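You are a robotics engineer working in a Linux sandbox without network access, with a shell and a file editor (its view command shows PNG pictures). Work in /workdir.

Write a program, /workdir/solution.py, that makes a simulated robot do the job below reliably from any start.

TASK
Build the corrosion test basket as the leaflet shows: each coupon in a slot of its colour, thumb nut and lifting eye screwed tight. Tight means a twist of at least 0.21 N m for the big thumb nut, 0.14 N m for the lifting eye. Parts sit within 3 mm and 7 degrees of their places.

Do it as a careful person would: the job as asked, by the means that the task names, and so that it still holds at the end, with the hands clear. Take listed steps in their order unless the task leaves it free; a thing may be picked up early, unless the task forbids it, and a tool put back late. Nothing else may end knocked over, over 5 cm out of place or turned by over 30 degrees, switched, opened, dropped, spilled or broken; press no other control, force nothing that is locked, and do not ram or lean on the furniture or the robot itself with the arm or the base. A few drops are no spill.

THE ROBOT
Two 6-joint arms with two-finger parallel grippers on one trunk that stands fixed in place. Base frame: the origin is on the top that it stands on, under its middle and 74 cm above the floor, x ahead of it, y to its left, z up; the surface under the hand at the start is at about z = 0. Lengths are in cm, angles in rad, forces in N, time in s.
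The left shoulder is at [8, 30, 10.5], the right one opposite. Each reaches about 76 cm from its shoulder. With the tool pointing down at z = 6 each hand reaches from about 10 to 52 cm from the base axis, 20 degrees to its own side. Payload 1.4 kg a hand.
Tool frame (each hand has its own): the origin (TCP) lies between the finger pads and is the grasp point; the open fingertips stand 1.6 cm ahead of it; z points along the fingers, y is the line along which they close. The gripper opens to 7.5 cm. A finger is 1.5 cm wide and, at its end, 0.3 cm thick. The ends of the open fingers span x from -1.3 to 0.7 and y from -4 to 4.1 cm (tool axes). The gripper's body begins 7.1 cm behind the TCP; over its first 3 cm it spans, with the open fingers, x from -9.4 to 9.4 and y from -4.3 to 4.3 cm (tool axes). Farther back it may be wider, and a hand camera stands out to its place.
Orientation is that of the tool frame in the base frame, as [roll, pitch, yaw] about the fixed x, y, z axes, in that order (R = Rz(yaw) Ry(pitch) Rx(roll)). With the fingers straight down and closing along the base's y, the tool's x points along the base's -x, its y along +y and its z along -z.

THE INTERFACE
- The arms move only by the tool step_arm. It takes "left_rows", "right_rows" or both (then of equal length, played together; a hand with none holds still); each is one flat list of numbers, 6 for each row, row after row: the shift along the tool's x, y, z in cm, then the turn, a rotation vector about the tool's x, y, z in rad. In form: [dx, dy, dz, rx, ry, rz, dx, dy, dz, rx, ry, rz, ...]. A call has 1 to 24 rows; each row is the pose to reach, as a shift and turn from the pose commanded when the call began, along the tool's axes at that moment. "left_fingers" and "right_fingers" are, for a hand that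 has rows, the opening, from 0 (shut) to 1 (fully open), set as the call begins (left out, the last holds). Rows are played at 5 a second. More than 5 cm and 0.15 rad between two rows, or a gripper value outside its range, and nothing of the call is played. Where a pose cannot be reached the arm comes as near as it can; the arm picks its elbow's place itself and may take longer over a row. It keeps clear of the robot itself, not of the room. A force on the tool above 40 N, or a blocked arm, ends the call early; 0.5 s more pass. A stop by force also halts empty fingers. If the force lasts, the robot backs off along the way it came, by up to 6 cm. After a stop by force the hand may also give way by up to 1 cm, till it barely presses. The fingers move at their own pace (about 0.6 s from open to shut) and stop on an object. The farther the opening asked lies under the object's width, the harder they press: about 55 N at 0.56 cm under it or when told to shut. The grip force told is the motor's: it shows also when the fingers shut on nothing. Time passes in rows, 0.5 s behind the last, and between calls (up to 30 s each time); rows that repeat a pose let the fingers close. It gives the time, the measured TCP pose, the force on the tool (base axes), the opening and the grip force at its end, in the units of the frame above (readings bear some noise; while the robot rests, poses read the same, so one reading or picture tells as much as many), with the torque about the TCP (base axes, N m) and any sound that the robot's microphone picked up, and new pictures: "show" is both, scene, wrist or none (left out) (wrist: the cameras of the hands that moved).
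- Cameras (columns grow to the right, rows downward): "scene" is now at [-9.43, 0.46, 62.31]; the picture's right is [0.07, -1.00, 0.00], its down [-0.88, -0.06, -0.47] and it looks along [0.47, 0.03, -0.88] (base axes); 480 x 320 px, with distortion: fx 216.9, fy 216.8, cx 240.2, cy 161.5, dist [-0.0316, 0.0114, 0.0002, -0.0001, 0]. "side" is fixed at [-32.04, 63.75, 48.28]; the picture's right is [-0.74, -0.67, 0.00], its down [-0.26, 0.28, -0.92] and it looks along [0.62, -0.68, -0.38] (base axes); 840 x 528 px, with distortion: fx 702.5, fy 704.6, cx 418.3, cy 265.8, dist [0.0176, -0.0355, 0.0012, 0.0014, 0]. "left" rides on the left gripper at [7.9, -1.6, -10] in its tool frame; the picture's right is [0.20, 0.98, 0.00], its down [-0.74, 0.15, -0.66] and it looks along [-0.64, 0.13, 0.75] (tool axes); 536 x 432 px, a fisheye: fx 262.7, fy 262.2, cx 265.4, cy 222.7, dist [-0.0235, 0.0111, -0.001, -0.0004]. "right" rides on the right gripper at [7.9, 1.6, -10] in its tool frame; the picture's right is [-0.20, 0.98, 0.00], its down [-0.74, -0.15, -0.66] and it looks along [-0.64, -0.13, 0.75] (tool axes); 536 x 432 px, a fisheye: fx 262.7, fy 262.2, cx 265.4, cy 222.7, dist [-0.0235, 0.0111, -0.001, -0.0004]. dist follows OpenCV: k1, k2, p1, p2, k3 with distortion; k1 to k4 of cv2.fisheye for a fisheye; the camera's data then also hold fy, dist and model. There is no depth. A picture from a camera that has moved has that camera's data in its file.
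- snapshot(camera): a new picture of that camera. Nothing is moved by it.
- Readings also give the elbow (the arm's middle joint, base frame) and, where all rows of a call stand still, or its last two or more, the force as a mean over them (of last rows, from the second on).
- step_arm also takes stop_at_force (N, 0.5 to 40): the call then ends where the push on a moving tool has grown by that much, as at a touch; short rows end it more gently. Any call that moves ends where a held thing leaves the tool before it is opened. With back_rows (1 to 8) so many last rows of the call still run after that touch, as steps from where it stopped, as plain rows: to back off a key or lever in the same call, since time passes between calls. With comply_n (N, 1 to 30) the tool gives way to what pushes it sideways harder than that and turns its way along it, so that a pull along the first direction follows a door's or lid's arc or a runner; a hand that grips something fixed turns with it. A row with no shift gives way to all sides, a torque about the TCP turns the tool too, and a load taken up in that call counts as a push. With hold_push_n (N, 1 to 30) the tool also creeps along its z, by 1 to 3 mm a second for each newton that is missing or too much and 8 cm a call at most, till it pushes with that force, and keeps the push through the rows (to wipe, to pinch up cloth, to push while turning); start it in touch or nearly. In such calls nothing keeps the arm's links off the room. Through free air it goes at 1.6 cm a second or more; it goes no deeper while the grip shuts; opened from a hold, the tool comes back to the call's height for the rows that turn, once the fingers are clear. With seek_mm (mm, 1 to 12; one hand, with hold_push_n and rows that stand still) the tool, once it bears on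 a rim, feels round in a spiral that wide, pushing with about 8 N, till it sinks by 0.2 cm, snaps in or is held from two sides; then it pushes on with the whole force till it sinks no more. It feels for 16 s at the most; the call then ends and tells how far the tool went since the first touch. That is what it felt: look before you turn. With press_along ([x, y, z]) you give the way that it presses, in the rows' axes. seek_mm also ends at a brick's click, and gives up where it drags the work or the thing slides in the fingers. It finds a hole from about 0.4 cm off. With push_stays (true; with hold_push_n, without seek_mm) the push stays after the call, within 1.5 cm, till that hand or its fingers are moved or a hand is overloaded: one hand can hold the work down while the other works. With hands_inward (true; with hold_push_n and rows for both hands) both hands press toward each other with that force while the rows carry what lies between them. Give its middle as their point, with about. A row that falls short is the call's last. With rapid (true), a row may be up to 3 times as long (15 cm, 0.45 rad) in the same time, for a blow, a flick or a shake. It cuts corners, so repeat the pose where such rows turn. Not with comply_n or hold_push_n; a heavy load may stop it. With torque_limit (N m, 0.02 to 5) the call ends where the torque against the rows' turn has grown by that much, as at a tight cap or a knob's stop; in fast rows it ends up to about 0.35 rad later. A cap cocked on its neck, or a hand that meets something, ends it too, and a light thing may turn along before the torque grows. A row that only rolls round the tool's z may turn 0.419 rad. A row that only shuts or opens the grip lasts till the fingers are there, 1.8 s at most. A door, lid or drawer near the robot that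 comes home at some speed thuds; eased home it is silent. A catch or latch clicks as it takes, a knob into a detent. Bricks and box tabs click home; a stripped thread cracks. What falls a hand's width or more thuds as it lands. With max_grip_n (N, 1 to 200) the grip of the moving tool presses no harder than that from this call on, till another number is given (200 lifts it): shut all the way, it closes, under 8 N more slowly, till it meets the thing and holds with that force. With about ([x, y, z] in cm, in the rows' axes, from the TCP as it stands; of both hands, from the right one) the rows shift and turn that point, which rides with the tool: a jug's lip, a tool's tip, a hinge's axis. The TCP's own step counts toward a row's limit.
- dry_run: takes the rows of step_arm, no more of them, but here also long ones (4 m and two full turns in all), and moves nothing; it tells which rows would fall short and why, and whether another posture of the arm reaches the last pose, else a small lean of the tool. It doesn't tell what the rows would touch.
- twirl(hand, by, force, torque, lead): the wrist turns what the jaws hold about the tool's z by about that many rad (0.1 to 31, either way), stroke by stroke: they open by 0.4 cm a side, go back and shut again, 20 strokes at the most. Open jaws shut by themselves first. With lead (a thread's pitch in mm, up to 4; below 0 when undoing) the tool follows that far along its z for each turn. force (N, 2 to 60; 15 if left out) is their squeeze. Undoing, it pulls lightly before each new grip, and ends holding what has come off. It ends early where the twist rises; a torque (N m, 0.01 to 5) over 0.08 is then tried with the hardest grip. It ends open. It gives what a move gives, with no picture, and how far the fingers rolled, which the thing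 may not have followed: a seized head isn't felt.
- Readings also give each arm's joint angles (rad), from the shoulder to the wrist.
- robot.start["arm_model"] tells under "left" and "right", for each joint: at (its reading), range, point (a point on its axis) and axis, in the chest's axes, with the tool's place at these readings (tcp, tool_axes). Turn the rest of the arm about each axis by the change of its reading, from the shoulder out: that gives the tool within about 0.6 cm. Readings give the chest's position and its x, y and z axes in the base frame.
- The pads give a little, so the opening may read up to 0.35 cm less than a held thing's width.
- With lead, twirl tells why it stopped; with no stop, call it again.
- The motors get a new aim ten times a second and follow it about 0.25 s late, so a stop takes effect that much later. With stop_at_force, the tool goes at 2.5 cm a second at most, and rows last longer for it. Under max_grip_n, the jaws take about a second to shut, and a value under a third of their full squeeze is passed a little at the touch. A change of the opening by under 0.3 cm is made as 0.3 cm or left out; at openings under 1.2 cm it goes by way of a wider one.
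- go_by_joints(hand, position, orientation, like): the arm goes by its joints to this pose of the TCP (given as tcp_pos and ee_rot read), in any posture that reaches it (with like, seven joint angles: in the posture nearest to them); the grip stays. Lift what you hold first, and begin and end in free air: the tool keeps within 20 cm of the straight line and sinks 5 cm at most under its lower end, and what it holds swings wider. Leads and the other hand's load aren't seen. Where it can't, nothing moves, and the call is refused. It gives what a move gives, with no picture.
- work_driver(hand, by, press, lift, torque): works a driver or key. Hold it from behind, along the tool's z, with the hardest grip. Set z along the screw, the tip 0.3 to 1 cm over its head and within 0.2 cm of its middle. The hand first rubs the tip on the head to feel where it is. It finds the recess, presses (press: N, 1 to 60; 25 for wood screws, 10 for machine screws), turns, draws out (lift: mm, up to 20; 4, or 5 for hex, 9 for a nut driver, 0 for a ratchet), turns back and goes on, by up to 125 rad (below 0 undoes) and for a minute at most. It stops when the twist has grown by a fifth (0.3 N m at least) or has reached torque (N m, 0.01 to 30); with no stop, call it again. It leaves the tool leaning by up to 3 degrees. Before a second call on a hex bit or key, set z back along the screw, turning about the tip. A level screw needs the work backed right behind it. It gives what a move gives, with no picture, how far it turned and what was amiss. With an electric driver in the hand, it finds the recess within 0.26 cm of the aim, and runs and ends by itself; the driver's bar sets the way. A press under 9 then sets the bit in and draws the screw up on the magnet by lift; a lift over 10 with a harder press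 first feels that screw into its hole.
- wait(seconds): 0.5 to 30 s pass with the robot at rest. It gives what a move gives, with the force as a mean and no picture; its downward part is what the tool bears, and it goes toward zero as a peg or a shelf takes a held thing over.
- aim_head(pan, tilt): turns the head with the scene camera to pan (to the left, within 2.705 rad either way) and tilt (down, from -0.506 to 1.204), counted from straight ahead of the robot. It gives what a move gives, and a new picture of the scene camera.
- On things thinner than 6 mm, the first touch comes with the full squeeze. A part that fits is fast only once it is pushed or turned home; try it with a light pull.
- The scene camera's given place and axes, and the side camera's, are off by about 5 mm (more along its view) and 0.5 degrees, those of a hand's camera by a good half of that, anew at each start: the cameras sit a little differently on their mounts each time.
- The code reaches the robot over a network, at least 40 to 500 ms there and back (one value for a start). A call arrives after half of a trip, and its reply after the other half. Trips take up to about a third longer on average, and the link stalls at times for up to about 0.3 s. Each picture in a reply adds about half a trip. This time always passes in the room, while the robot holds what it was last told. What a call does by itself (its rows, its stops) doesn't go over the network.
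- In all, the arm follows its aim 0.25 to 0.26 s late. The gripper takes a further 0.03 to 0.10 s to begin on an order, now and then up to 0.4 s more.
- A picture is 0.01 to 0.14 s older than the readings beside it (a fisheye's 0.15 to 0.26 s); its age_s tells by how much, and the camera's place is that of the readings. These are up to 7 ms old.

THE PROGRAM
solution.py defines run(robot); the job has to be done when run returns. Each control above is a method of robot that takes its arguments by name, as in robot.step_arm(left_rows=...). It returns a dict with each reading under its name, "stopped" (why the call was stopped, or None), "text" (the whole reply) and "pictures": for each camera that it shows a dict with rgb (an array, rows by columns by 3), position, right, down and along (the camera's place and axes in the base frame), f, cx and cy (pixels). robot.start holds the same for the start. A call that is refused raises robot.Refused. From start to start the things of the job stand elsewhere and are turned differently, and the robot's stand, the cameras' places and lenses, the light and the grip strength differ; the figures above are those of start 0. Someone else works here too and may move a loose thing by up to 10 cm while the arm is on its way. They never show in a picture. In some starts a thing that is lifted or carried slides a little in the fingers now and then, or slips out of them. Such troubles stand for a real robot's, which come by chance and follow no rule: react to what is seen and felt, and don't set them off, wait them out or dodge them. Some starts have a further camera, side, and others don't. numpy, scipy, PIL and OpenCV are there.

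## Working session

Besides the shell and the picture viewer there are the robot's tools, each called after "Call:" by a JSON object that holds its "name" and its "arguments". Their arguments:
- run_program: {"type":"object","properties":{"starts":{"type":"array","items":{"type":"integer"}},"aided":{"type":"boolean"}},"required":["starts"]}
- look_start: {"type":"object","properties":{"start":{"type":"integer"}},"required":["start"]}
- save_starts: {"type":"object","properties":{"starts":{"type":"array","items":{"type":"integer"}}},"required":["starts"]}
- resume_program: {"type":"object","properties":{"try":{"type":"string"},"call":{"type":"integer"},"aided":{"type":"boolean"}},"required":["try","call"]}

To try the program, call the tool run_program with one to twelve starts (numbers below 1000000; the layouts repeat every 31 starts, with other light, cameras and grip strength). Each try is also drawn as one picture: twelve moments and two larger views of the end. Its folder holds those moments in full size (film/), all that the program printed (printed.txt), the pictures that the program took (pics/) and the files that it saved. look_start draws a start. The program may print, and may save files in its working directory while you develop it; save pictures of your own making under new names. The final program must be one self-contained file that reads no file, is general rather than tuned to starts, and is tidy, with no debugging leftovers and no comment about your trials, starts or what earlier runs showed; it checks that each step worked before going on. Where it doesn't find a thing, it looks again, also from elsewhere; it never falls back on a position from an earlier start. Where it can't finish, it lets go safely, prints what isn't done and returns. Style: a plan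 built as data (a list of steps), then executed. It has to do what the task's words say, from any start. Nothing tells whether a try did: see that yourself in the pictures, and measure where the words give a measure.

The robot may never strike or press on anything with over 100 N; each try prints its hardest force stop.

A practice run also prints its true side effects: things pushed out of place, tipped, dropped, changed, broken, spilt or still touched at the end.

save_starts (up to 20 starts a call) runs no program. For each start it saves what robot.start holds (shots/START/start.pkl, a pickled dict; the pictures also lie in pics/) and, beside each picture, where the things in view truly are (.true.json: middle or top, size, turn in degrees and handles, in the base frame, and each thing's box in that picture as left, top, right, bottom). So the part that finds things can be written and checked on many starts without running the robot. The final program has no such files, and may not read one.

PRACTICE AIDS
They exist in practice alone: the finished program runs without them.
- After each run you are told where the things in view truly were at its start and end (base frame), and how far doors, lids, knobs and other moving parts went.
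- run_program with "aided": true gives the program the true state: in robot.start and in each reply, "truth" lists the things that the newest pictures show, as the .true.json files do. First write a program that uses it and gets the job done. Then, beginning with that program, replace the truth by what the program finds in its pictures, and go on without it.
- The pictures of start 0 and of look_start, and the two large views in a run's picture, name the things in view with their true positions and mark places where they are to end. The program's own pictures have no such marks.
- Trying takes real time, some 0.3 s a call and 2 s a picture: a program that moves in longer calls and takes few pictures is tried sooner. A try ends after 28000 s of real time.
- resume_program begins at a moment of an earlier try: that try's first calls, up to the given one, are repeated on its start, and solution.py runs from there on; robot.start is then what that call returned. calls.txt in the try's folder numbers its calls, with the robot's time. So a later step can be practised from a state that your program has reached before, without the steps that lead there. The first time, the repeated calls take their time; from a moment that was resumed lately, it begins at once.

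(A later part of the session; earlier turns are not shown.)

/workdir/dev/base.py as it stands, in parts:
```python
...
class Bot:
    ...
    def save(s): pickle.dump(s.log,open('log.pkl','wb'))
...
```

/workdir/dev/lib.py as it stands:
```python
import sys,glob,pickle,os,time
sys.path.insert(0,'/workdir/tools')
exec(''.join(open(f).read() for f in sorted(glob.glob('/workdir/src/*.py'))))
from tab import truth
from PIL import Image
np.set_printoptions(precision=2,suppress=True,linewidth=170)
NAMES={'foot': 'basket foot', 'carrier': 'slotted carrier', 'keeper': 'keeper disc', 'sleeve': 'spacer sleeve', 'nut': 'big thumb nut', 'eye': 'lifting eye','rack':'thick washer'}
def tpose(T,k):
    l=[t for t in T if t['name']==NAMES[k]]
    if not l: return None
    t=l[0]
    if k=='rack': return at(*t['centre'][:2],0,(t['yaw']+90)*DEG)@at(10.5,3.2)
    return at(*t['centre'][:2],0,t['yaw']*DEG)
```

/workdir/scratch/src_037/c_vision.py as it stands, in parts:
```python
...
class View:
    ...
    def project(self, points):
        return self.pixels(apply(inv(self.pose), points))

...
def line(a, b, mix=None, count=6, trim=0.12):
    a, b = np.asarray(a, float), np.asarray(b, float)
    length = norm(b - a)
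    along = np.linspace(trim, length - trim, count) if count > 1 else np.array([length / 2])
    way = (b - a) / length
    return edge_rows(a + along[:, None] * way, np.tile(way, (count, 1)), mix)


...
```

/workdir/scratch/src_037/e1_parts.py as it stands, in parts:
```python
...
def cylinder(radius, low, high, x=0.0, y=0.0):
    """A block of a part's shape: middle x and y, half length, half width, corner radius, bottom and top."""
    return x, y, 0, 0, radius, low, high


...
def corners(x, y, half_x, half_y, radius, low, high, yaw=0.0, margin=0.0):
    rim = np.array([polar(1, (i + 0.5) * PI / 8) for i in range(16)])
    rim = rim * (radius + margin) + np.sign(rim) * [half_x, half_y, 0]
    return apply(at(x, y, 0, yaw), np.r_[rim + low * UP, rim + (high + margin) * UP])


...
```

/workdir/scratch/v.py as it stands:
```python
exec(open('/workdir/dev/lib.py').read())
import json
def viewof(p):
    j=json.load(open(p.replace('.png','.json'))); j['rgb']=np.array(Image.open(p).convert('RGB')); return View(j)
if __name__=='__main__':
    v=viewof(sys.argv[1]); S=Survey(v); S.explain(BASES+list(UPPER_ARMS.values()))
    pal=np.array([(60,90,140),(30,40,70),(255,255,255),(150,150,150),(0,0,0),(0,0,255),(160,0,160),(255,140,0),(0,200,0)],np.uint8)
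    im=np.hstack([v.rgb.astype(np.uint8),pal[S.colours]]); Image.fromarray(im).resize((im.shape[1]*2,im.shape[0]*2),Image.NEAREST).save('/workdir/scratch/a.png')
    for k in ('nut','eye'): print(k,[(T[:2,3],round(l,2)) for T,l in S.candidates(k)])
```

```bash
cd /workdir && cat src/k_job.py && cat src/j_skills.py
```

```text
# ---------------------------------------------------------------- the plan

class Step:
    """One thing to do. seat is the part's place on the part that it goes on.

    It meets its guide at depth above the seat, and a pin or the rods' tips at catch above it."""

    def __init__(self, action, part, on=None, seat=None, depth=0.0, catch=0.0, torque=None):
        self.action, self.part, self.on, self.seat = action, part, on, seat
        self.depth, self.catch, self.torque = depth, catch, torque


PLAN = [
    Step("calibrate", "cameras"),
    Step("find", "parts"),
    Step("stand", "foot"),
    Step("fit", "carrier", "foot", at(0, 0, 1.5), depth=13.3, catch=1.5),
    Step("fit", "sleeve", "foot", at(0, 0, 5.1), depth=9.7),
    *[Step("fit", f"coupon {i + 1}", "carrier", at(*polar(SLOT_RADIUS, i * PI / 3, 0.4), i * PI / 3), depth=1.4)
      for i in range(6)],
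    *[Step("fit", f"guard rod {i + 1}", "carrier", at(*polar(HOLE_RADIUS, angle, 0.4)), depth=1.4)
      for i, angle in enumerate(HOLE_ANGLES)],
    Step("fit", "keeper", "foot", at(0, 0, 9.1), depth=5.7, catch=0.9),
    Step("fit", "washer", "foot", at(0, 0, 11.5), depth=3.3),
    Step("fit", "nut", "foot", at(0, 0, 12.85), depth=1.95),
    Step("screw", "nut", "foot", at(0, 0, 12.0), depth=0.85, torque=0.21),
    Step("fit", "eye", "foot", at(0, 0, 14.1), depth=0.7),
    Step("screw", "eye", "foot", at(0, 0, 13.6), depth=0.5, torque=0.14),
]
CLEAR_HANDS = Step("finish", "hands")


def run(robot):
    builder, to_do = Builder(robot, PLAN), list(PLAN)
    try:
        while to_do:
            builder.perform(to_do[0])
            del to_do[0]
        print("The basket is built, with the thumb nut and the lifting eye tight.")
    except Trouble as trouble:
        print(f"Stopped: {trouble}. Not done: " + ", ".join(f"{step.action} {step.part}" for step in to_do) + ".")
    try:
        builder.perform(CLEAR_HANDS)
    except Trouble as trouble:
        print(f"The hands are not clear: {trouble}.")


# ---------------------------------------------------------------- handling the parts

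# Places to try around a seat. They reach farther along x, the way in which a part can slide between the fingers.
PECKS = [AXIS] * 2 + sorted((polar(0.1 * np.sqrt(i), 2.4 * i) for i in range(2, 90)),
                            key=lambda place: np.hypot(place[0], 2 * place[1]))[:30]
PITCH, RACK_DEPTH = 0.125, 1.4
ATTEMPTS = 10
WIGGLES = np.array([0, 2, -2, 4, -4, 6, -6, 9, -9]) * DEG


class Builder:
    """Carries out the steps of the plan."""

    def __init__(self, robot, plan):
        self.bench, self.plan = Bench(robot), plan
        self.eyes, self.planner = Eyes(self.bench), Planner(self.bench)
        self.things, self.arms = self.bench.things, list(self.bench.arms.values())
        self.backdrop = None

    # ------------------------------------------------------------ finding things

    def calibrate(self, step):
        """Finds how the cameras sit on the hands, and takes the arms out of the head's view."""
        for arm in self.arms:
            if not arm.parked:
                if not self.eyes.find_mount(arm, arm.look()):
                    self.eyes.find_mount(arm, arm.look())
                arm.follow(np.linspace(arm.joints, PARKED * [0, 1, 1, 1, 1, 1], 6)[1:])
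                self.bench.park(arm)

    def find(self, step):
        """Finds everything, has a close look at it, and numbers the coupons like the slots of their colours."""
        self.survey([name for name in LOOKS if name not in self.things or not self.things[name].sighted])
        small = sorted(("sleeve", "nut", "eye"), key=lambda name: -self.things[name].middle[1])
        left = [name for name in small if self.things[name].middle[1] > 0]
        orders = {}
        for name in ["keeper", "carrier", "foot", *left, "rack", *small[len(left):]]:
            arm, view = self.locate(self.things[name])
            self.note_clutter()
            if name in ("carrier", "rack"):
                orders[name] = self.sort_by_metal(arm, view, self.things[name])
        coupons = [thing for thing in self.things.values() if thing.kind == "coupon"]
        for slot, seat in zip(orders["carrier"], [coupons[i].local for i in orders["rack"]]):
            coupons[slot].local = seat
        for arm in sorted(self.arms, key=lambda arm: arm.parked):
            self.acquaint(arm)

    def acquaint(self, arm):
        """Has an arm look at the foot and the rack, if its calibration leaves their places open."""
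        for name in ("foot", "rack"):
            if self.eyes.spread(arm, landmark=name)[:2].max() > 0.9:
                self.look_at(self.things[name], [arm])

    def note_clutter(self):
        """Takes for clutter whatever the head saw at first and no thing accounts for."""
        self.backdrop.explain(BASES + [row for thing in self.things.values() for row in thing.blocks()])
        self.bench.clutter = self.backdrop.clutter()

    def sort_by_metal(self, arm, view, thing):
        """The numbers of the two copper, the two brass and the two steel slots or coupons."""
        tints = self.eyes.tints(arm, view, thing)
        for arm, T in self.planner.viewpoints(thing, self.arms)[1:5] + [(None, None)]:
            redness, greenness = tints.T
            by_redness = np.argsort(-redness)
            order = sorted(by_redness[:4], key=lambda i: greenness[i] - redness[i]) + list(by_redness[4:])
            distinct = -np.diff(redness[by_redness])[3] > 0.25 and np.diff((greenness - redness)[order])[1] > 0.08
            if distinct and np.isfinite(tints).all():
                return [int(i) for pair in np.reshape(order, (3, 2)) for i in sorted(pair)]
            if arm:
                self.bench.go(arm, T)
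                view = self.eyes.look(arm, thing)
                if self.eyes.see(arm, view, thing):
                    fresh = self.eyes.tints(arm, view, thing)
                    tints = np.where(np.isnan(fresh), tints, fresh)
        raise Trouble(f"cannot tell the colours on the {thing.name}")

    def survey(self, names, doubted=()):
        """Finds these things roughly by their colours, less readily at the doubted places."""
        missing, best = list(names), {name: (0.2, None) for name in names}
        for number, survey in enumerate(self.eyes.outlooks()):
            known = [thing for thing in self.things.values() if thing.root.name not in missing]
            survey.explain([row for thing in known for row in thing.blocks()])
            for name in list(missing):
                discs = [part for part in self.bench.family(self.things[name]) if part.kind in ("carrier", "keeper")] \
                    if name == "foot" and name in self.things else []
                for T, likeness in survey.candidates(name, max([part.middle[2] for part in discs], default=None)):
                    likeness *= 0.5 ** sum(norm(T[:2, 3] - place) < 2.5 for place in doubted)
                    if likeness > best[name][0]:
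                        best[name] = likeness, T @ at(0, 0, 0, yaw_of(self.things[name].pose) if discs else 0)
                if best[name][1] is not None:
                    thing = self.bench.add(name, at_rest(name, best[name][1])[0])
                    survey.explain([row for member in self.bench.family(thing) for row in member.blocks()])
                if best[name][0] > 0.5:
                    missing.remove(name)
            if number == 0 and len(names) == len(LOOKS):
                self.backdrop = Survey(survey.view)
                self.note_clutter()
            if not missing:
                break
        lost = [name for name in names if best[name][1] is None]
        if lost:
            raise Trouble("cannot find the " + ", ".join(lost))

    def look_at(self, thing, arms, tries=2):
        """Looks at a thing from above, and from elsewhere if it is not seen. Returns the arm and its view, or None."""
        for arm, T in self.planner.viewpoints(thing, arms)[:tries]:
            self.bench.go(arm, T, None if self.bench.borne_by(arm) else Arm.OPEN)
            view = self.eyes.look(arm, thing)
            if self.eyes.see(arm, view, thing):
                return arm, view
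            if self.eyes.survey().is_bare(thing.middle):
                break
        return None

    def locate(self, thing):
        """Has a close look at a thing on the bench, and searches for it if it is not where it was."""
        doubted = []
        for attempt in range(5):
            if attempt and thing.kind in RESTS:
                return self.hunt(thing)
            if attempt:
                self.survey([thing.name], doubted[1:])
            seen = self.look_at(thing, self.arms)
            if seen:
                return seen
            doubted.append(thing.middle[:2])
        raise Trouble(f"cannot make out the {thing.name}")

    def seek(self, arm, thing):
        """Locates what an arm's camera has missed. If the other camera sees it unmoved, the arm calibrates again."""
        before = thing.middle
        if self.locate(thing)[0] is not arm and norm(thing.middle - before) < 1.0:
            self.bench.calibration.doubt(arm.side)
            self.acquaint(arm)

    def inspect(self, thing, xy):
        """Looks at a place from two sides. Returns an arm and its view if the small part is there, however it lies."""
        flat = np.array([row for row in self.bench.obstacles(but=[thing]) if max(row[3:5]) > 5 and 0.5 < row[6] < 4])
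        tops = [0.0, *flat[distances(np.r_[xy, 1.0], flat) < 4, 6]]
        self.bench.add(thing.name, at_rest(thing.kind, at(*xy, max(tops)))[0])
        surveys = []
        for arm, T in self.planner.viewpoints(thing, self.arms)[:2]:
            self.bench.go(arm, T, Arm.OPEN)
            surveys.append(self.eyes.single_out(self.eyes.survey(arm), thing, 0.25))
        T, match = Silhouettes(thing.kind, surveys).find(xy, tops, 4.0) if surveys else (None, 0.0)
        if match < 0.3:
            return None
        self.bench.add(thing.name, T)
        view = surveys[-1].view
        return (arm, view) if self.eyes.see(arm, view, thing) else self.look_at(thing, self.arms)

    def hunt(self, thing):
        """Searches the bench for a small part, by the patches of its colours. If that is in vain, its note stays."""
        noted, last, tried = (thing.local, thing.bearer, thing.posture), thing.middle, []
        for number, survey in enumerate(self.eyes.outlooks()):
            self.eyes.single_out(survey, thing, 0.5)
            places = patches(survey, thing.kind, last, None if number else self.backdrop)[:2 if number else 3]
            for xy in places + [last[:2]]:
                if all(norm(xy - other) > 3 for other in tried):
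                    tried.append(xy)
                    seen = self.inspect(thing, xy)
                    if seen:
                        return seen
                    thing.local, thing.bearer, thing.posture = noted
        raise Trouble(f"cannot find the {thing.name}")

    def review(self):
        """Finds again whatever has left its place on the bench."""
        scene = self.eyes.survey()
        gone = [thing for thing in self.bench.borne_by(None) if scene.is_bare(thing.middle)]
        large = [thing.name for thing in gone if thing.kind not in RESTS]
        if large:
            self.survey(large)
        for thing in gone:
            self.locate(thing)

    # ------------------------------------------------------------ taking and leaving

    def pick(self, thing, grip):
        """Takes hold of a thing and lifts it, unless it turns out to be elsewhere."""
        arm, handle, planned = grip.arm, grip.handle, thing.pose
        arm.handle, rise = handle, 3.0 if thing.lying else handle.hover
        target = inv(grip.bearer.pose) @ grip.goal if grip.bearer else grip.goal
        self.bench.go(arm, moved(planned @ grip.hold, rise * UP), handle.width + 1.8)
        if not self.eyes.see(arm, self.eyes.look(arm, thing), thing.root):
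            self.seek(arm, thing.root)
            return
        change = twist(inv(planned) @ thing.pose)
        if norm(change[:3]) > 1.2 or norm(change[3:]) > 0.2:
            return
        T = thing.pose @ grip.hold
        if not arm.aim_known:
            arm.settle(moved(T, rise * UP), PAD, 1.0)
        arm.straight(moved(T, handle.press * UP), moved(T, rise * UP), pace=0.8)
        arm.settle(moved(T, handle.press * UP), PAD, 0.15)
        if handle.press:
            arm.straight(moved(T, -handle.press * UP), moved(T, handle.press * UP), pace=0.3)
        arm.fingers(0, handle.squeeze, 5)
        thing.origin = thing.local if thing.bearer else thing.grounded, thing.bearer
        thing.target = target, grip.bearer
        off = twist(inv(arm.pose) @ thing.pose @ grip.hold) * [1, 0, 1, 0, 1, 0]
        thing.local, thing.bearer, arm.load = pose(off[:3], off[3:]) @ inv(grip.hold), arm, handle.weight
        if not handle.fits(arm.gap):
            raise Trouble(f"the fingers missed the {thing.name}")
        arm.straight(moved(arm.pose, 3.0 * UP), pace=0.7)

    def check_hold(self, thing):
        """Makes sure that the hand still has the thing, and sees how. Returns the picture."""
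        arm = thing.bearer
        view = arm.look()
        if not arm.handle.fits(arm.gap):
            raise Trouble(f"the {thing.name} has slipped out of the fingers")
        self.eyes.see(arm, view, thing)
        return view

    def let_go(self, thing):
        """Opens the fingers where the thing rests at its target, and backs away."""
        arm, handle, T = thing.bearer, thing.bearer.handle, thing.bearer.pose
        arm.load = 0.0
        arm.play([arm.command_for(arm.joints)[0]] * 2)
        arm.fingers(handle.width + 0.9, rows=2)
        thing.local, thing.bearer = thing.target
        self.bench.withdraw(arm, T, handle.hover)

    def put_down(self, thing):
        """Leaves a held thing at its target, which is a seat in the rack or a place on the bench."""
        arm, (goal, bearer) = thing.bearer, thing.target
        if bearer:
            self.insert(thing, RACK_DEPTH)
            self.let_go(thing)
            return
        self.bench.go(arm, moved(goal, 3.0 * UP) @ inv(thing.local))
        self.check_hold(thing)
        T = goal @ inv(thing.local)
        arm.straight(moved(T, -0.25 * UP), moved(T, 3.0 * UP), pace=0.5)
        self.let_go(thing)
        self.locate(self.bench.add(thing.name, goal))

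    def fetch(self, step):
        """Takes the step's part in a grip that suits its place, after putting it down more handily if need be."""
        thing, base = self.things[step.part], self.things[step.on]
        for _ in range(8):
            if thing.held and thing.target[1] is base:
                T = self.planner.as_held(thing, base.pose @ step.seat, step.depth + 0.8)
                if T is not None:
                    thing.target = inv(base.pose) @ T, base
                    return
                thing.target = thing.origin
            if thing.held:
                self.put_down(thing)
            self.review()
            grip = self.planner.choose(thing, Goal(base.pose @ step.seat, base, step.depth + 0.8))
            if not grip.merit:
                self.locate(thing.root)
                raise Trouble(f"no grip suits the {thing.name}")
            self.pick(thing, grip)
        raise Trouble(f"cannot get hold of the {thing.name}")

    # ------------------------------------------------------------ putting together

    def take_aim(self, thing, depth):
        """Sees the held part and its place in one picture, and brings it over that place."""
        arm, (seat, base) = thing.bearer, thing.target
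        before = base.pose
        for T in self.planner.aiming_poses(arm, thing, base.pose @ seat @ at(0, 0, depth))[:3]:
            self.bench.go(arm, T)
            if self.eyes.see(arm, self.check_hold(thing), base.root):
                break
        else:
            if not self.look_at(base.root, [arm]):
                self.seek(arm, base.root)
        if norm((base.pose - before)[:3, 3]) > 2.0:
            raise Trouble(f"the {base.name} has been moved")
        self.bench.approach(arm, base.pose @ seat @ at(0, 0, depth + 1.0) @ inv(thing.local))

    def push_to(self, arm, thing, seat, height, pace):
        """Lowers the held part along the upright of its seat; returns by how much it stays above that height."""
        start, end = (seat @ at(0, 0, z) @ inv(thing.local) for z in (thing.height_over(seat), height))
        arm.straight(end, start, pace)
        return thing.height_over(seat) - height

    def enter(self, arm, thing, seat, height):
        """Holds the part just above the height at which it meets its guide, and tries whether it goes in.

        A hand that is held level gives way too easily to push the part down a chamfer, so it rubs it in."""
        T = seat @ at(0, 0, height + 0.35) @ inv(thing.local)
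        arm.straight(T, pace=1.0)
        arm.settle(T, thing.local[:3, 3], 0.1)
        deep, least = (1.4, 0.62) if height > 3 else (1.0, 0.38)
        if self.push_to(arm, thing, seat, height - deep, 0.25) > deep - least and T[2, 2] > -0.7:
            arm.rub(moved(T, -(deep + 0.35) * UP))
        return thing.height_over(seat) < height - least

    def push_home(self, arm, thing, seat):
        """Whether the held part goes all the way down into its seat."""
        return self.push_to(arm, thing, seat, -0.45, 0.5) < 1.1

    def insert(self, thing, depth, catch=0.0):
        """Lowers the held part into its place; where it does not go in at once, tries a little to each side.

        A part that meets the rim too early or too late has slid in the fingers."""
        arm, (seat, base), slid = thing.bearer, thing.target, False
        for attempt, peck in enumerate(PECKS):
            if attempt in (0, 1, 6, 18) or slid:
                self.take_aim(thing, depth)
            goal = moved(base.pose @ seat, apply(at(0, 0, 0, closing_yaw(arm.pose)), peck))
            entered = self.enter(arm, thing, goal, depth)
            if entered and depth > 3:
                return self.slide_down(arm, thing, goal, depth, catch)
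            if entered and self.push_home(arm, thing, goal):
                return
            early = thing.height_over(goal) - depth
            slid = entered or 0.25 < early < 0.9
            if slid:
                thing.local = inv(arm.pose) @ moved(thing.pose, -early * UP)
            self.push_to(arm, thing, goal, depth + 0.8, 0.6)
        raise Trouble(f"the {thing.name} does not go into its place")

    def slide_down(self, arm, thing, seat, depth, catch):
        """Takes the held part down the rod. One that binds well down the rod slides home when the fingers ease."""
        for height in np.arange(depth - 3.5, catch + 0.9, -2.5):
            short = self.push_to(arm, thing, seat, height, 0.8)
            if short > 1.0 and not catch and height + short < depth - 2.5:
                return
            if short > 1.0:
                raise Trouble(f"the {thing.name} sticks on the rod")
        if catch:
            seat = next((seat @ at(0, 0, 0, yaw) for yaw in WIGGLES
                         if self.enter(arm, thing, seat @ at(0, 0, 0, yaw), catch)), seat)
        if not self.push_home(arm, thing, seat) and catch:
            raise Trouble(f"the {thing.name} does not go home")

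    def confirm(self, arm, thing):
        """Makes sure that the thing is in its place; every other time that it is not seen there, searches for it."""
        if not (self.eyes.see(arm, arm.look(), thing) or self.look_at(thing, [arm], 3)):
            thing.mishaps += 1
            if thing.kind in RESTS and thing.mishaps % 2 == 0:
                self.hunt(thing)
            raise Trouble(f"the {thing.name} is not seen in its place")

    def fit(self, step):
        """Puts a part in its place."""
        thing = self.things[step.part]
        if thing.bearer is not self.things[step.on]:
            self.fetch(step)
            self.insert(thing, step.depth, step.catch)
            self.let_go(thing)
        self.confirm(min(self.arms, key=lambda arm: arm.parked), thing)

    def sweep(self, arm, frame, hold, start, end):
        """Takes the tool round the upright of frame, from one angle to another."""
        angles = np.linspace(start, end, int(abs(end - start) / 0.3) + 2)[1:]
        arm.follow([arm.solve(frame @ at(0, 0, 0, angle) @ hold) for angle in angles], rapid=True)

    def screw(self, step):
        """Screws the part down in half turns, with smaller steps as the twist rises, until it is well past tight."""
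        thing, base = self.things[step.part], self.things[step.on]
        grip = self.planner.stroke(thing, base.pose @ step.seat)
        if not grip.merit:
            raise Trouble(f"no hand can turn the {thing.name}")
        arm, hold, facing = grip.arm, grip.hold, closing_yaw(grip.hold)
        arm.handle = grip.handle
        angle = wrap(yaw_of(inv(step.seat) @ thing.local) - facing, PI) if thing.kind == "eye" else PI / 2
        self.bench.go(arm, base.pose @ step.seat @ at(0, 0, 0, angle) @ hold, STROKE_GAP)
        if not self.eyes.see(arm, arm.look(), base):
            self.seek(arm, base)
            raise Trouble(f"the {base.name} is not where it was")
        frame, torque, strained = base.pose @ step.seat, step.torque, 0.0
        arm.settle(frame @ at(0, 0, 0, angle) @ hold, PAD)
        for _ in range(int(2 * step.depth / PITCH) + 8):
            arm.fingers(0, 60, 3)
            while angle > 1e-6 - PI / 2:
                turn = min(PI / 6 if torque < 0.5 * step.torque else 0.14, angle + PI / 2)
                self.sweep(arm, frame, hold, angle, angle - turn)
                angle, torque = angle - turn, arm.twisting()
                thing.local = at(*thing.local[:3, 3], yaw_of(step.seat) + facing + angle)
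                strained = (strained + turn) * (torque > 1.2 * step.torque)
                if strained > 0.2 and (torque > step.torque + 0.15 or strained > 1.0):
                    arm.fingers(STROKE_GAP, rows=2)
                    thing.local[:3, 3] = step.seat[:3, 3]
                    self.bench.withdraw(arm, arm.pose, 3.0)
                    base.sighted = False  # The twist may have turned it on the bench.
                    return self.confirm(arm, thing)
            arm.fingers(STROKE_GAP, rows=2)
            self.sweep(arm, frame, hold, angle, PI / 2)
            angle = PI / 2
        raise Trouble(f"the {thing.name} does not get tight")

    def stand(self, step):
        """Stands the foot where the hands can work on it, after making room for it if need be."""
        foot, rest = self.things[step.part], self.plan[self.plan.index(step) + 1:]
        for attempt in range(8):
            thing = self.bench.held()
            if thing:
                self.put_down(thing)
            if thing is foot:
                return
            self.review()
            grip, cost = self.planner.station(rest)
            in_the_way = self.planner.clearing(rest) if cost > 20 and attempt < 4 else None
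            if not in_the_way and not grip:
                return
            self.pick(*in_the_way or (foot, grip))
        raise Trouble("cannot get hold of the foot")

    # ------------------------------------------------------------ carrying out a step

    def recover(self, step):
        """Gets the hands clear after a mishap, and finds out what has become of the part that was held."""
        thing, arm = self.bench.held(), min(self.arms, key=lambda arm: arm.parked)
        places = [(local, bearer, bearer.pose @ local if bearer else local)
                  for local, bearer in ((thing.target, thing.origin) if thing else ())]
        under = [place for place in places if norm((place[2] - thing.pose)[:2, 3]) < 3.0]
        if thing and arm.handle.fits(arm.gap):
            rise = places[0][2][2, 3] + step.depth + 1.0 - thing.pose[2, 3]
            if under and rise > 0:
                arm.straight(moved(arm.pose, rise * UP), pace=0.8)
            return
        if thing:
            fallen, arm.load = at_rest(thing.kind, at(*thing.middle[:2], 0, yaw_of(thing.pose)))[0], 0.0
            thing.local, thing.bearer = under[0][:2] if under else (fallen, None)
            thing.mishaps += 1
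            if thing.bearer is None:
                self.bench.add(thing.name, thing.local)
        if arm.handle and not arm.parked:
            arm.fingers(max(arm.gap, arm.handle.width + 1.2))
            self.bench.withdraw(arm, arm.pose, arm.handle.hover)
        if thing and thing.kind in RESTS:
            if not (under and (thing.bearer is None or thing.mishaps % 2) and self.look_at(thing, [arm])):
                self.hunt(thing)
        elif thing and not (under and self.look_at(thing, [arm])):
            self.locate(self.bench.add(thing.name, fallen))

    def perform(self, step):
        """Carries out a step, and tries again after a mishap."""
        for attempt in range(ATTEMPTS):
            try:
                if attempt:
                    self.recover(step)
                return getattr(self, step.action)(step)
            except Trouble:
                if attempt == ATTEMPTS - 1:
                    raise

    def finish(self, step):
        """Puts back whatever is still held, and takes both hands away."""
        thing = self.bench.held()
        if thing:
            thing.target = thing.origin
            self.put_down(thing)
        for arm in self.arms:
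            self.bench.park(arm)
```

```bash
cd /workdir && ls runs/037_start139/pics | head -40; grep -av "in_hand\|sight_\|spot_\|refine_" runs/037_start139/log.txt | cut -c1-200 | tail -50; python3 scratch/v.py runs/037_start139/pics/009_scene.png
```

```text
000_left.json
000_left.png
000_right.json
000_right.png
000_scene.json
000_scene.png
000_side.json
000_side.png
001_left.json
001_left.png
005_right.json
005_right.png
009_scene.json
009_scene.png
010_scene.json
010_scene.png
014_right.json
014_right.png
021_left.json
021_left.png
024_left.json
024_left.png
031_right.json
031_right.png
038_left.json
038_left.png
041_left.json
041_left.png
043_left.json
043_left.png
048_left.json
048_left.png
049_scene.json
049_scene.png
051_left.json
051_left.png
052_scene.json
052_scene.png
054_scene.json
054_scene.png
[ 854 2134.4] ..inspect nut [49.98  1.14]
[ 854 2134.4] ...=route [[ 0.73  0.6   1.13  0.98 -0.3  -0.57]] right to [44.    0.59 11.04] lean 30
[ 856 2137.9] ...=route [[0.62 0.85 0.64 1.31 0.   0.  ]] right to [46.63 -1.23 11.93] lean 20
[ 858 2140.9] ...=find [[54.24 -2.83  0.  ],0.00] 
[ 858 2140.9] ..=inspect None nut est [49.98  1.14  0.  ] yaw 0.0 tilt 0.0 TRUE [8.3, -2.5, 0.7] z0 0.0 yaw -176.0 tilt 0
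[ 858 2140.9] ..inspect nut [39.12 18.63]
[ 858 2140.9] ...=route [[0.97 0.75 0.87 1.   0.   0.  ]] right to [35.75 13.67 11.84] lean 30
[ 860 2144.5] ...=route [[ 0.97  0.54  0.74  1.01  0.   -0.  ],[-1.5  -0.1   0.96  1.27  0.    0.  ],[-1.5  -0.    1.35  1.3   0.    0.  ]] right to [  8.27 -61.97  24.86] lean 28
[ 863 2156.5] ...=route [[ 1.5   0.1   1.07  1.49  0.   -0.  ],[-0.28  0.    1.73  1.07 -0.1  -0.29],[-0.28 -0.    1.81  1.   -0.1  -0.29]] left to [35.72 20.92 12.73] lean 20
[ 866 2164.6] ...=find [[37.01 18.7   0.8 ],0.40] 
[ 866 2164.6] ...=see False left nut est [37.01 18.7   0.8 ] yaw 106.0 tilt 0.0 TRUE [8.3, -2.5, 0.7] z0 0.0 yaw -176.0 tilt 0
[ 866 2164.6] ...look_at nut [left,right]
[ 866 2164.6] ....=route [[-0.35 -0.09  1.9   0.98  0.    0.  ]] left to [33.15 20.11 12.73] lean 20
[ 868 2167.7] ....=see False left nut est [37.01 18.7   0.8 ] yaw 106.0 tilt 0.0 TRUE [8.3, -2.5, 0.7] z0 0.0 yaw -176.0 tilt 0
[ 869 2167.7] ....=route [[-0.21  0.02  1.79  1.12 -0.28 -0.89]] left to [35.27 22.42 12.73] lean 20
[ 871 2171.0] ....=see False left nut est [37.01 18.7   0.8 ] yaw 106.0 tilt 0.0 TRUE [8.3, -2.5, 0.7] z0 0.0 yaw -176.0 tilt 0
[ 872 2171.0] ..=inspect None nut est [37.01 18.7   0.8 ] yaw 106.0 tilt 0.0 TRUE [8.3, -2.5, 0.7] z0 0.0 yaw -176.0 tilt 0
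[ 872 2171.0] ..=route [[-1.23  0.01  1.58  1.   -0.   -0.  ]] left to [17.97 -3.67 19.61] lean 32
[ 874 2175.4] ..=route [[-0.39 -0.2   1.77  1.02 -0.   -0.  ]] left to [33.88 18.56 19.61] lean 32
[ 876 2179.1] ..inspect nut [56.01 -3.06]
[ 876 2179.1] ...=route [[ 1.5  -0.    1.35  1.3  -0.   -0.  ]] left to [ 8.27 61.97 24.86] lean 28
[ 878 2186.0] ...=route [[-1.51 -0.19  0.98  1.07  0.    0.  ],[ 0.6   0.57  0.65  1.13 -0.3  -0.57],[ 0.6   0.75  0.87  1.08 -0.3  -0.57]] right to [50.01 -2.88 11.04] lean 30
[ 881 2196.7] ...=route [[0.4  0.42 1.52 0.53 0.22 0.28]] right to [50.4  -8.35  9.84] lean 40
[ 883 2200.3] ...=find [[56.23 -0.97  0.  ],0.00] 
[ 883 2200.3] ..=inspect None nut est [56.01 -3.06  0.  ] yaw 0.0 tilt 0.0 TRUE [8.3, -2.5, 0.7] z0 0.0 yaw -176.0 tilt 0
[ 883 2200.3] ..=route [[1.23 0.01 1.58 1.   0.   0.  ]] right to [17.97  3.67 19.61] lean 32
[ 885 2204.9] TROUBLE cannot find the nut
[ 885 2204.9] Traceback (most recent call last):
  File "solution.py", line 2511, in go_on
    b.perform(step)
    ~~~~~~~~~^^^^^^
  File "solution.py", line 2297, in perform
    return getattr(self, step.action)(step)
           ~~~~~~~~~~~~~~~~~~~~~~~~~~^^^^^^
  File "solution.py", line 1895, in find
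    arm, view = self.locate(self.things[name])
                ~~~~~~~~~~~^^^^^^^^^^^^^^^^^^^
  File "solution.py", line 2449, in g
    try: r = f(self, *a, **k)
             ~^^^^^^^^^^^^^^^
  File "solution.py", line 1977, in locate
    return self.hunt(thing)
           ~~~~~~~~~^^^^^^^
  File "solution.py", line 2449, in g
    try: r = f(self, *a, **k)
             ~^^^^^^^^^^^^^^^
  File "solution.py", line 2022, in hunt
    raise Trouble(f"cannot find the {thing.name}")
<run_path>.Trouble: cannot find the nut

nut [(array([26.8, 42. ]), np.float64(0.22)), (array([60. , -1.6]), np.float64(0.2)), (array([54.8, -1.2]), np.float64(0.2)), (array([ 28.4, -49.6]), np.float64(0.19))]
eye [(array([12. , 18.4]), np.float64(0.86)), (array([26. , 10.8]), np.float64(0.4)), (array([ 22. , -44.4]), np.float64(0.4)), (array([22.8, 41.6]), np.float64(0.39))]
```

View /workdir/scratch/a.png

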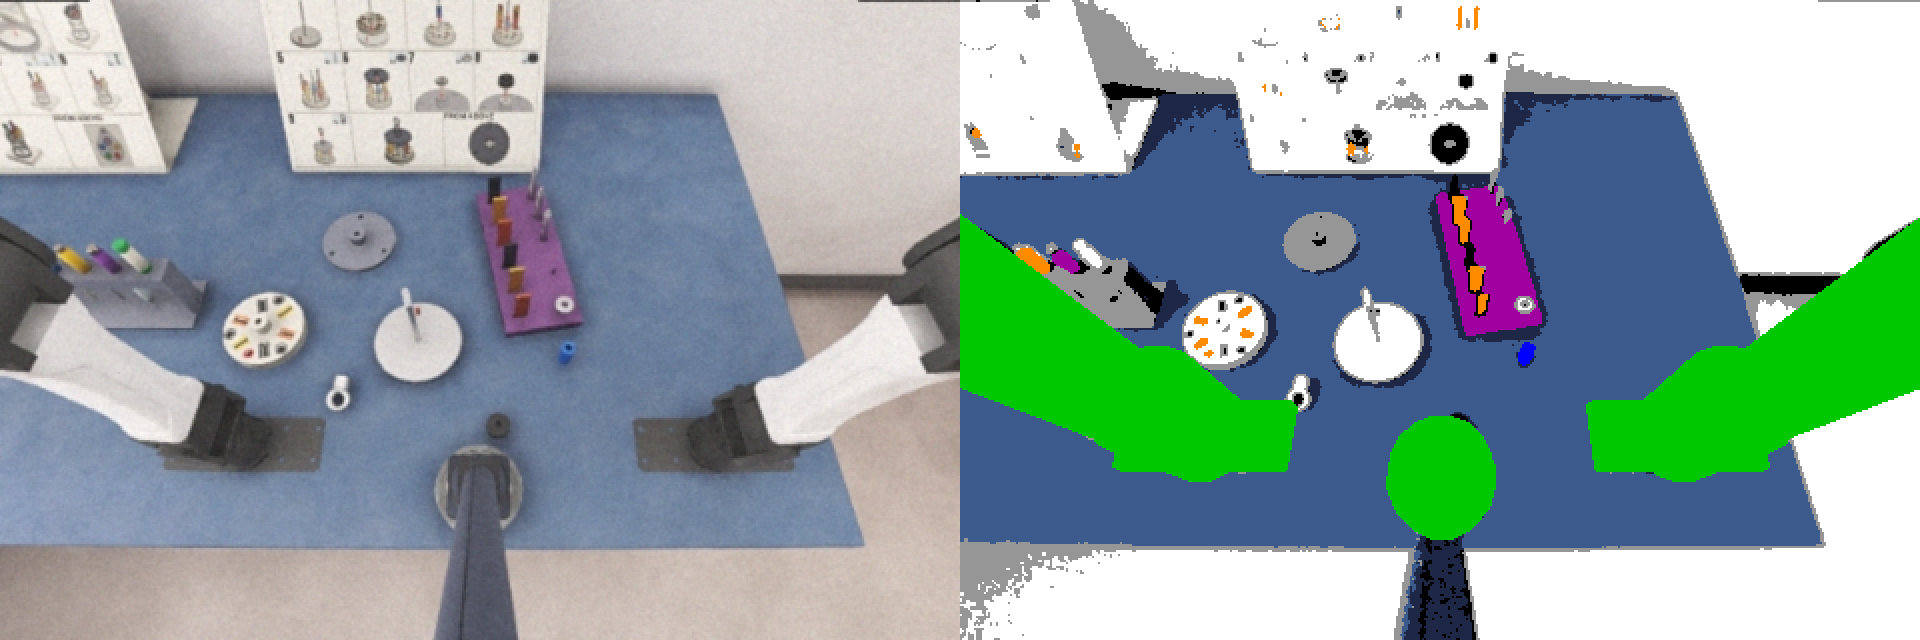

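```bash
cd /workdir && cat > scratch/mast.py <<'EOF'
exec(open('/workdir/scratch/v.py').read().split("if __name__")[0])
import glob
ims=[]
for p in sys.argv[1:]:
    v=viewof(p)
    # rectified top view at z=0.4
    xs,ys=np.meshgrid(np.arange(20,-12,-0.1),np.arange(45,-45,-0.1),indexing='ij')
    uv=v.project(np.dstack([xs,ys,np.full(xs.shape,0.3)])).astype(np.float32)
    im=cv2.remap(v.rgb.astype(np.uint8),uv[...,0],uv[...,1],cv2.INTER_CUBIC)
    for x in range(-10,21,5): cv2.line(im,(0,int((20-x)*10)),(900,int((20-x)*10)),(255,255,0),1)
    for y in range(-40,41,10): cv2.line(im,(int((45-y)*10),0),(int((45-y)*10),320),(255,255,0),1)
    ims.append(im)
Image.fromarray(np.vstack(ims)).resize((1800,640*len(ims))).save('/workdir/scratch/a.png')
EOF
python3 scratch/mast.py runs/037_start139/pics/009_scene.png runs/037_start140/pics/009_scene.png; cat src/c_vision.py | sed -n 1,80p; grep -n "def corners" -A12 src/*.py; grep -n "def cylinder" -A6 src/*.py
```

```text
# ---------------------------------------------------------------- pictures

GREY, RED, BLUE = (1 / 3, 1 / 3, 1 / 3), (1, 0, 0), (0, 0, 1)


class View:
    """A picture with its lens and the camera's pose in the base frame."""

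    def __init__(self, picture):
        self.rgb = np.asarray(picture["rgb"], np.float32)
        self.focal = np.array([picture["f"], picture.get("fy", picture["f"])])
        self.centre = np.array([picture["cx"], picture["cy"]])
        self.fisheye = picture.get("model") == "fisheye"
        self.k = np.array(picture.get("dist", [0] * 5), float)
        self.pose = np.eye(4)
        axes = np.stack([picture[name] for name in ("right", "down", "along")], 1)
        self.pose[:3, :3] = Rotation.from_matrix(axes).as_matrix()
        self.pose[:3, 3] = picture["position"]

    def pixels(self, points):
        """Pixels of points given in the camera's axes."""
        xy, z, k = points[..., :2], points[..., 2], self.k
        r = np.maximum(np.linalg.norm(xy, axis=-1), 1e-9)
        if self.fisheye:
            a = np.arctan2(r, z)
            a2 = a * a
            bent = a * (1 + a2 * (k[0] + a2 * (k[1] + a2 * (k[2] + a2 * k[3]))))
        else:
            a = np.minimum(r / np.maximum(z, 1e-3), 3)
            bent = a * (1 + a * a * (k[0] + a * a * k[1]))
        return xy * (bent / r)[..., None] * self.focal + self.centre

    def project(self, points):
        return self.pixels(apply(inv(self.pose), points))

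    def inside(self, uv, border=3):
        rows, cols = self.rgb.shape[:2]
        ok = (uv[..., 0] > border) & (uv[..., 0] < cols - 1 - border)
        ok &= (uv[..., 1] > border) & (uv[..., 1] < rows - 1 - border)
        if self.fisheye:
            ok &= np.linalg.norm(uv - self.centre, axis=-1) < 1.02 * self.focal[0] - border
        return ok

    def sample(self, uv):
        uv = uv.astype(np.float32)
        flat = uv if uv.ndim == 3 else uv[None]
        got = cv2.remap(self.rgb, flat[..., 0], flat[..., 1], cv2.INTER_CUBIC, borderMode=cv2.BORDER_REPLICATE)
        return got if uv.ndim == 3 else got[0]


# An edge is a row: its point, its direction (the shape lies to the left, as the camera sees it),
# the colour mix in which the shape is the brighter side, and 1 where either side may be brighter.

def edge_rows(points, directions, mix):
    either = mix is None
    return np.c_[points, directions, np.tile([*(GREY if either else mix), either], (len(points), 1))]


def dark(mix):
    return tuple(-m for m in mix)


def ring(centre, radius, mix=None, count=24, span=(0, 2 * PI)):
    a = span[0] + (np.arange(count) + 0.5) / count * (span[1] - span[0])
    c, s, o = np.cos(a), np.sin(a), np.zeros(count)
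    return edge_rows(np.asarray(centre) + radius * np.c_[c, s, o], np.c_[-s, c, o], mix)


def line(a, b, mix=None, count=6, trim=0.12):
    a, b = np.asarray(a, float), np.asarray(b, float)
    length = norm(b - a)
    along = np.linspace(trim, length - trim, count) if count > 1 else np.array([length / 2])
    way = (b - a) / length
    return edge_rows(a + along[:, None] * way, np.tile(way, (count, 1)), mix)


def flanks(eye, centre, radius, low, high, mix=None, count=8):
    """The two outlines of an upright cylinder seen from eye."""
    to_eye = eye[:2] - centre[:2]
    if norm(to_eye) < 1.3 * radius:
src/e1_parts.py:199:def corners(x, y, half_x, half_y, radius, low, high, yaw=0.0, margin=0.0):
src/e1_parts.py-200-    rim = np.array([polar(1, (i + 0.5) * PI / 8) for i in range(16)])
src/e1_parts.py-201-    rim = rim * (radius + margin) + np.sign(rim) * [half_x, half_y, 0]
src/e1_parts.py-202-    return apply(at(x, y, 0, yaw), np.r_[rim + low * UP, rim + (high + margin) * UP])
src/e1_parts.py-203-
src/e1_parts.py-204-
src/e1_parts.py-205-def distances(points, blocks):
src/e1_parts.py-206-    """Distance from each point to each block; a block's row is followed by its yaw."""
src/e1_parts.py-207-    x, y, half_x, half_y, radius, low, high, yaw = blocks.T
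src/e1_parts.py-208-    dx, dy, z = points[..., 0, None] - x, points[..., 1, None] - y, points[..., 2, None]
src/e1_parts.py-209-    u, v = np.abs(dx * np.cos(yaw) + dy * np.sin(yaw)) - half_x, np.abs(dy * np.cos(yaw) - dx * np.sin(yaw)) - half_y
src/e1_parts.py-210-    level = np.hypot(np.maximum(u, 0), np.maximum(v, 0)) + np.minimum(np.maximum(u, v), 0) - radius
src/e1_parts.py-211-    upright = np.maximum(low - z, z - high)
src/e1_parts.py:151:def cylinder(radius, low, high, x=0.0, y=0.0):
src/e1_parts.py-152-    """A block of a part's shape: middle x and y, half length, half width, corner radius, bottom and top."""
src/e1_parts.py-153-    return x, y, 0, 0, radius, low, high
src/e1_parts.py-154-
src/e1_parts.py-155-
src/e1_parts.py-156-def slab(half_length, half_width, low, high):
src/e1_parts.py-157-    return 0, 0, half_length, half_width, 0, low, high
```

View /workdir/scratch/a.png

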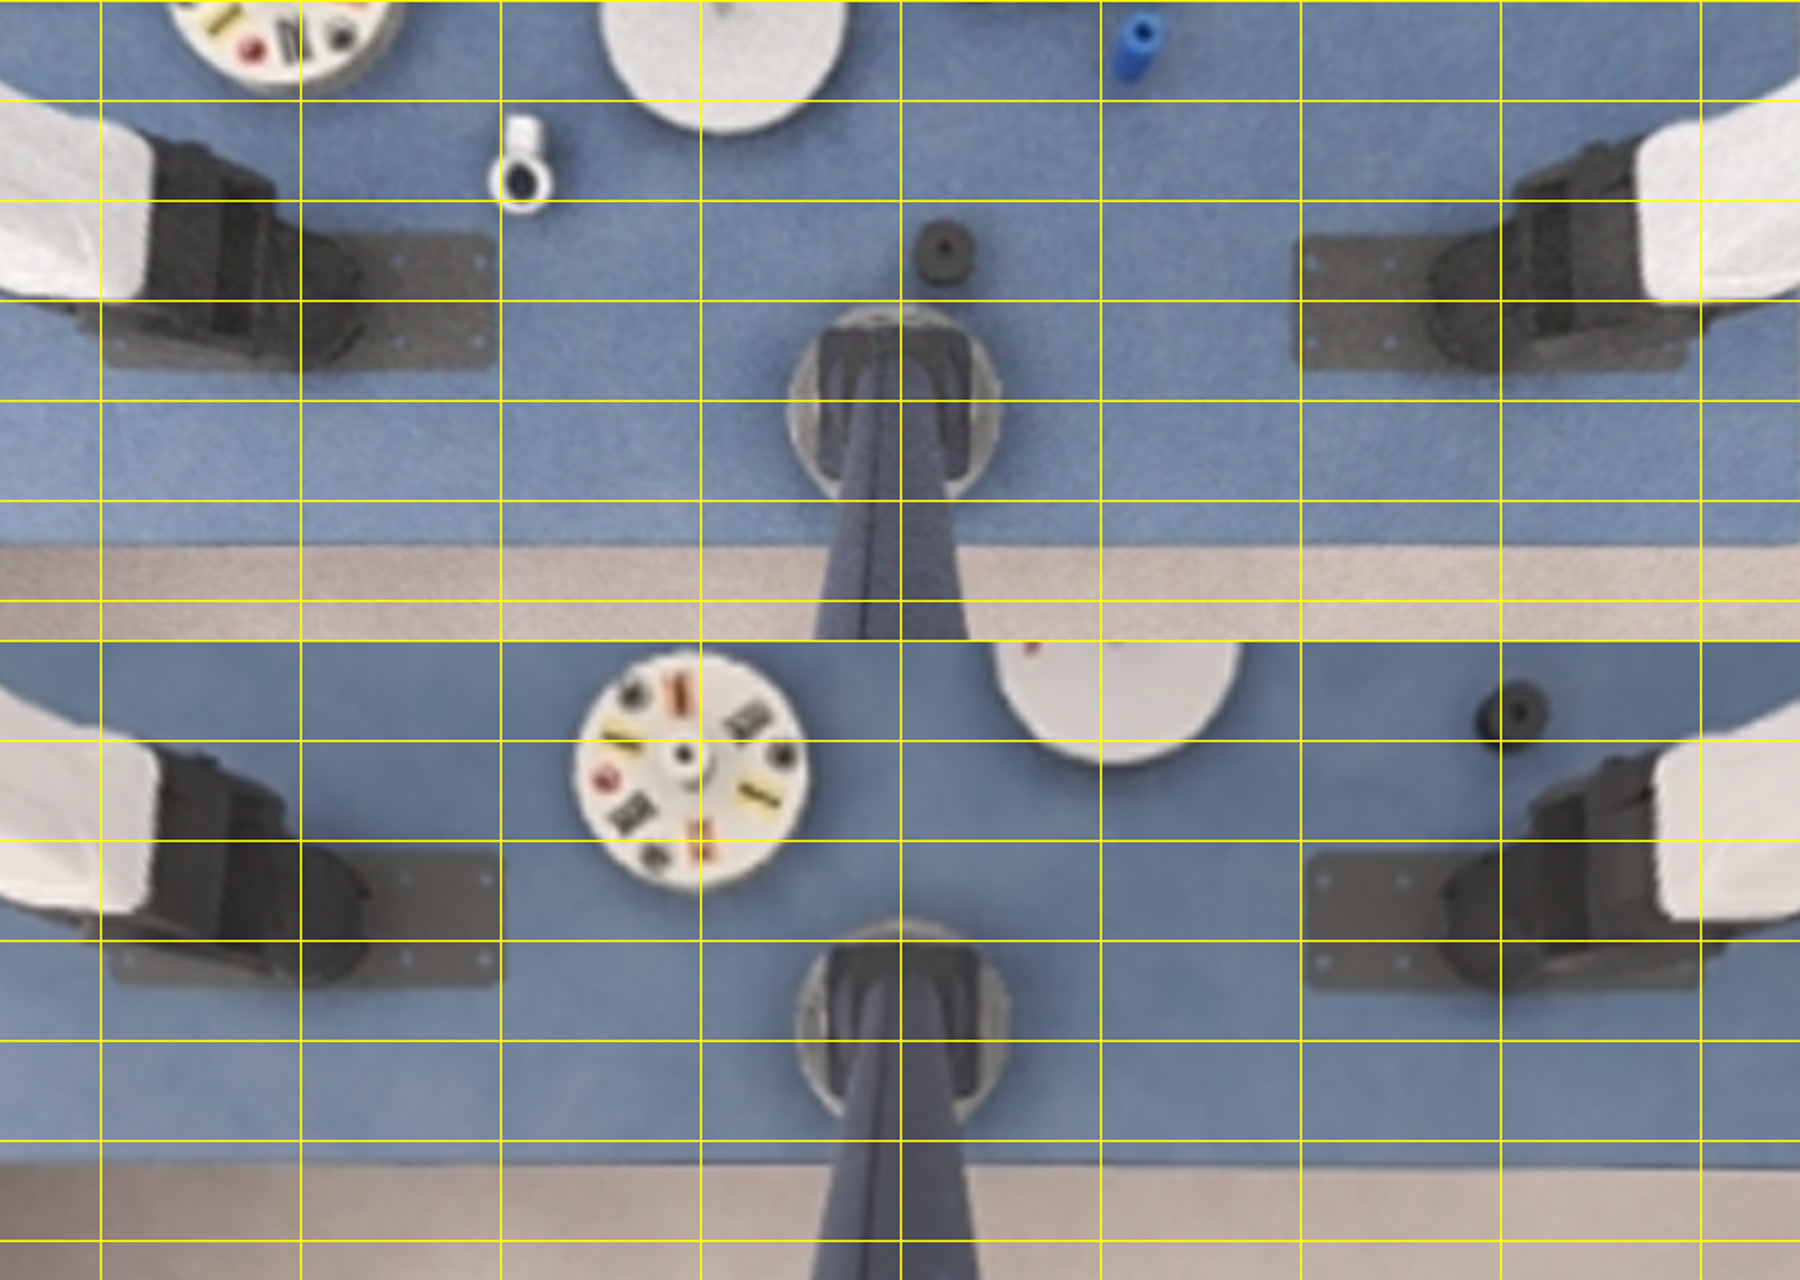

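View /workdir/runs/037_start139/pics/000_side.png

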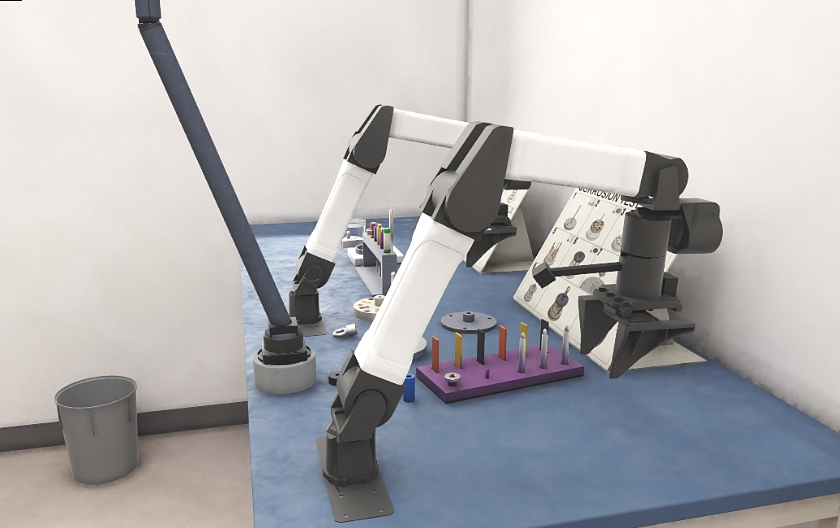

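```bash
cd /workdir && grep -n "^SHOULDERS" src/*.py && cat > scratch/mast2.py <<'EOF'
exec(open('/workdir/scratch/v.py').read().split("if __name__")[0])
rows=[(*cylinder(5.0,0,4.3),0),(*cylinder(4.2,0,7.0,-0.3),0),(*cylinder(3.2,0,11,-0.5),0)]
ims=[]
for p,box in (('runs/037_start139/pics/000_side.png',None),('runs/037_start140/pics/000_side.png',None),('runs/037_start139/pics/009_scene.png',None),('runs/037_start140/pics/009_scene.png',None)):
    if not os.path.exists(p): continue
    v=viewof(p); k=6 if 'side' in p else 8
    c=v.project(np.array([0,0,5.])); h=300//k
    x0,y0=int(c[0])-h,int(c[1])-h
    im=cv2.resize(v.rgb[y0:y0+2*h,x0:x0+2*h].astype(np.uint8),None,fx=k,fy=k,interpolation=cv2.INTER_CUBIC)
    for r in rows:
        uv=(v.project(corners(*r))-[x0,y0]+.5)*k
        cv2.polylines(im,[cv2.convexHull(uv.astype(np.int32))],True,(255,0,0),1)
    ims.append(cv2.resize(im,(500,500)))
Image.fromarray(np.hstack(ims)).save('/workdir/scratch/a.png')
EOF
python3 scratch/mast2.py
```

```text
src/b_kin.py:4:SHOULDERS = {"left": np.array([6.0, 30.0, 10.5]), "right": np.array([6.0, -30.0, 10.5])}
```

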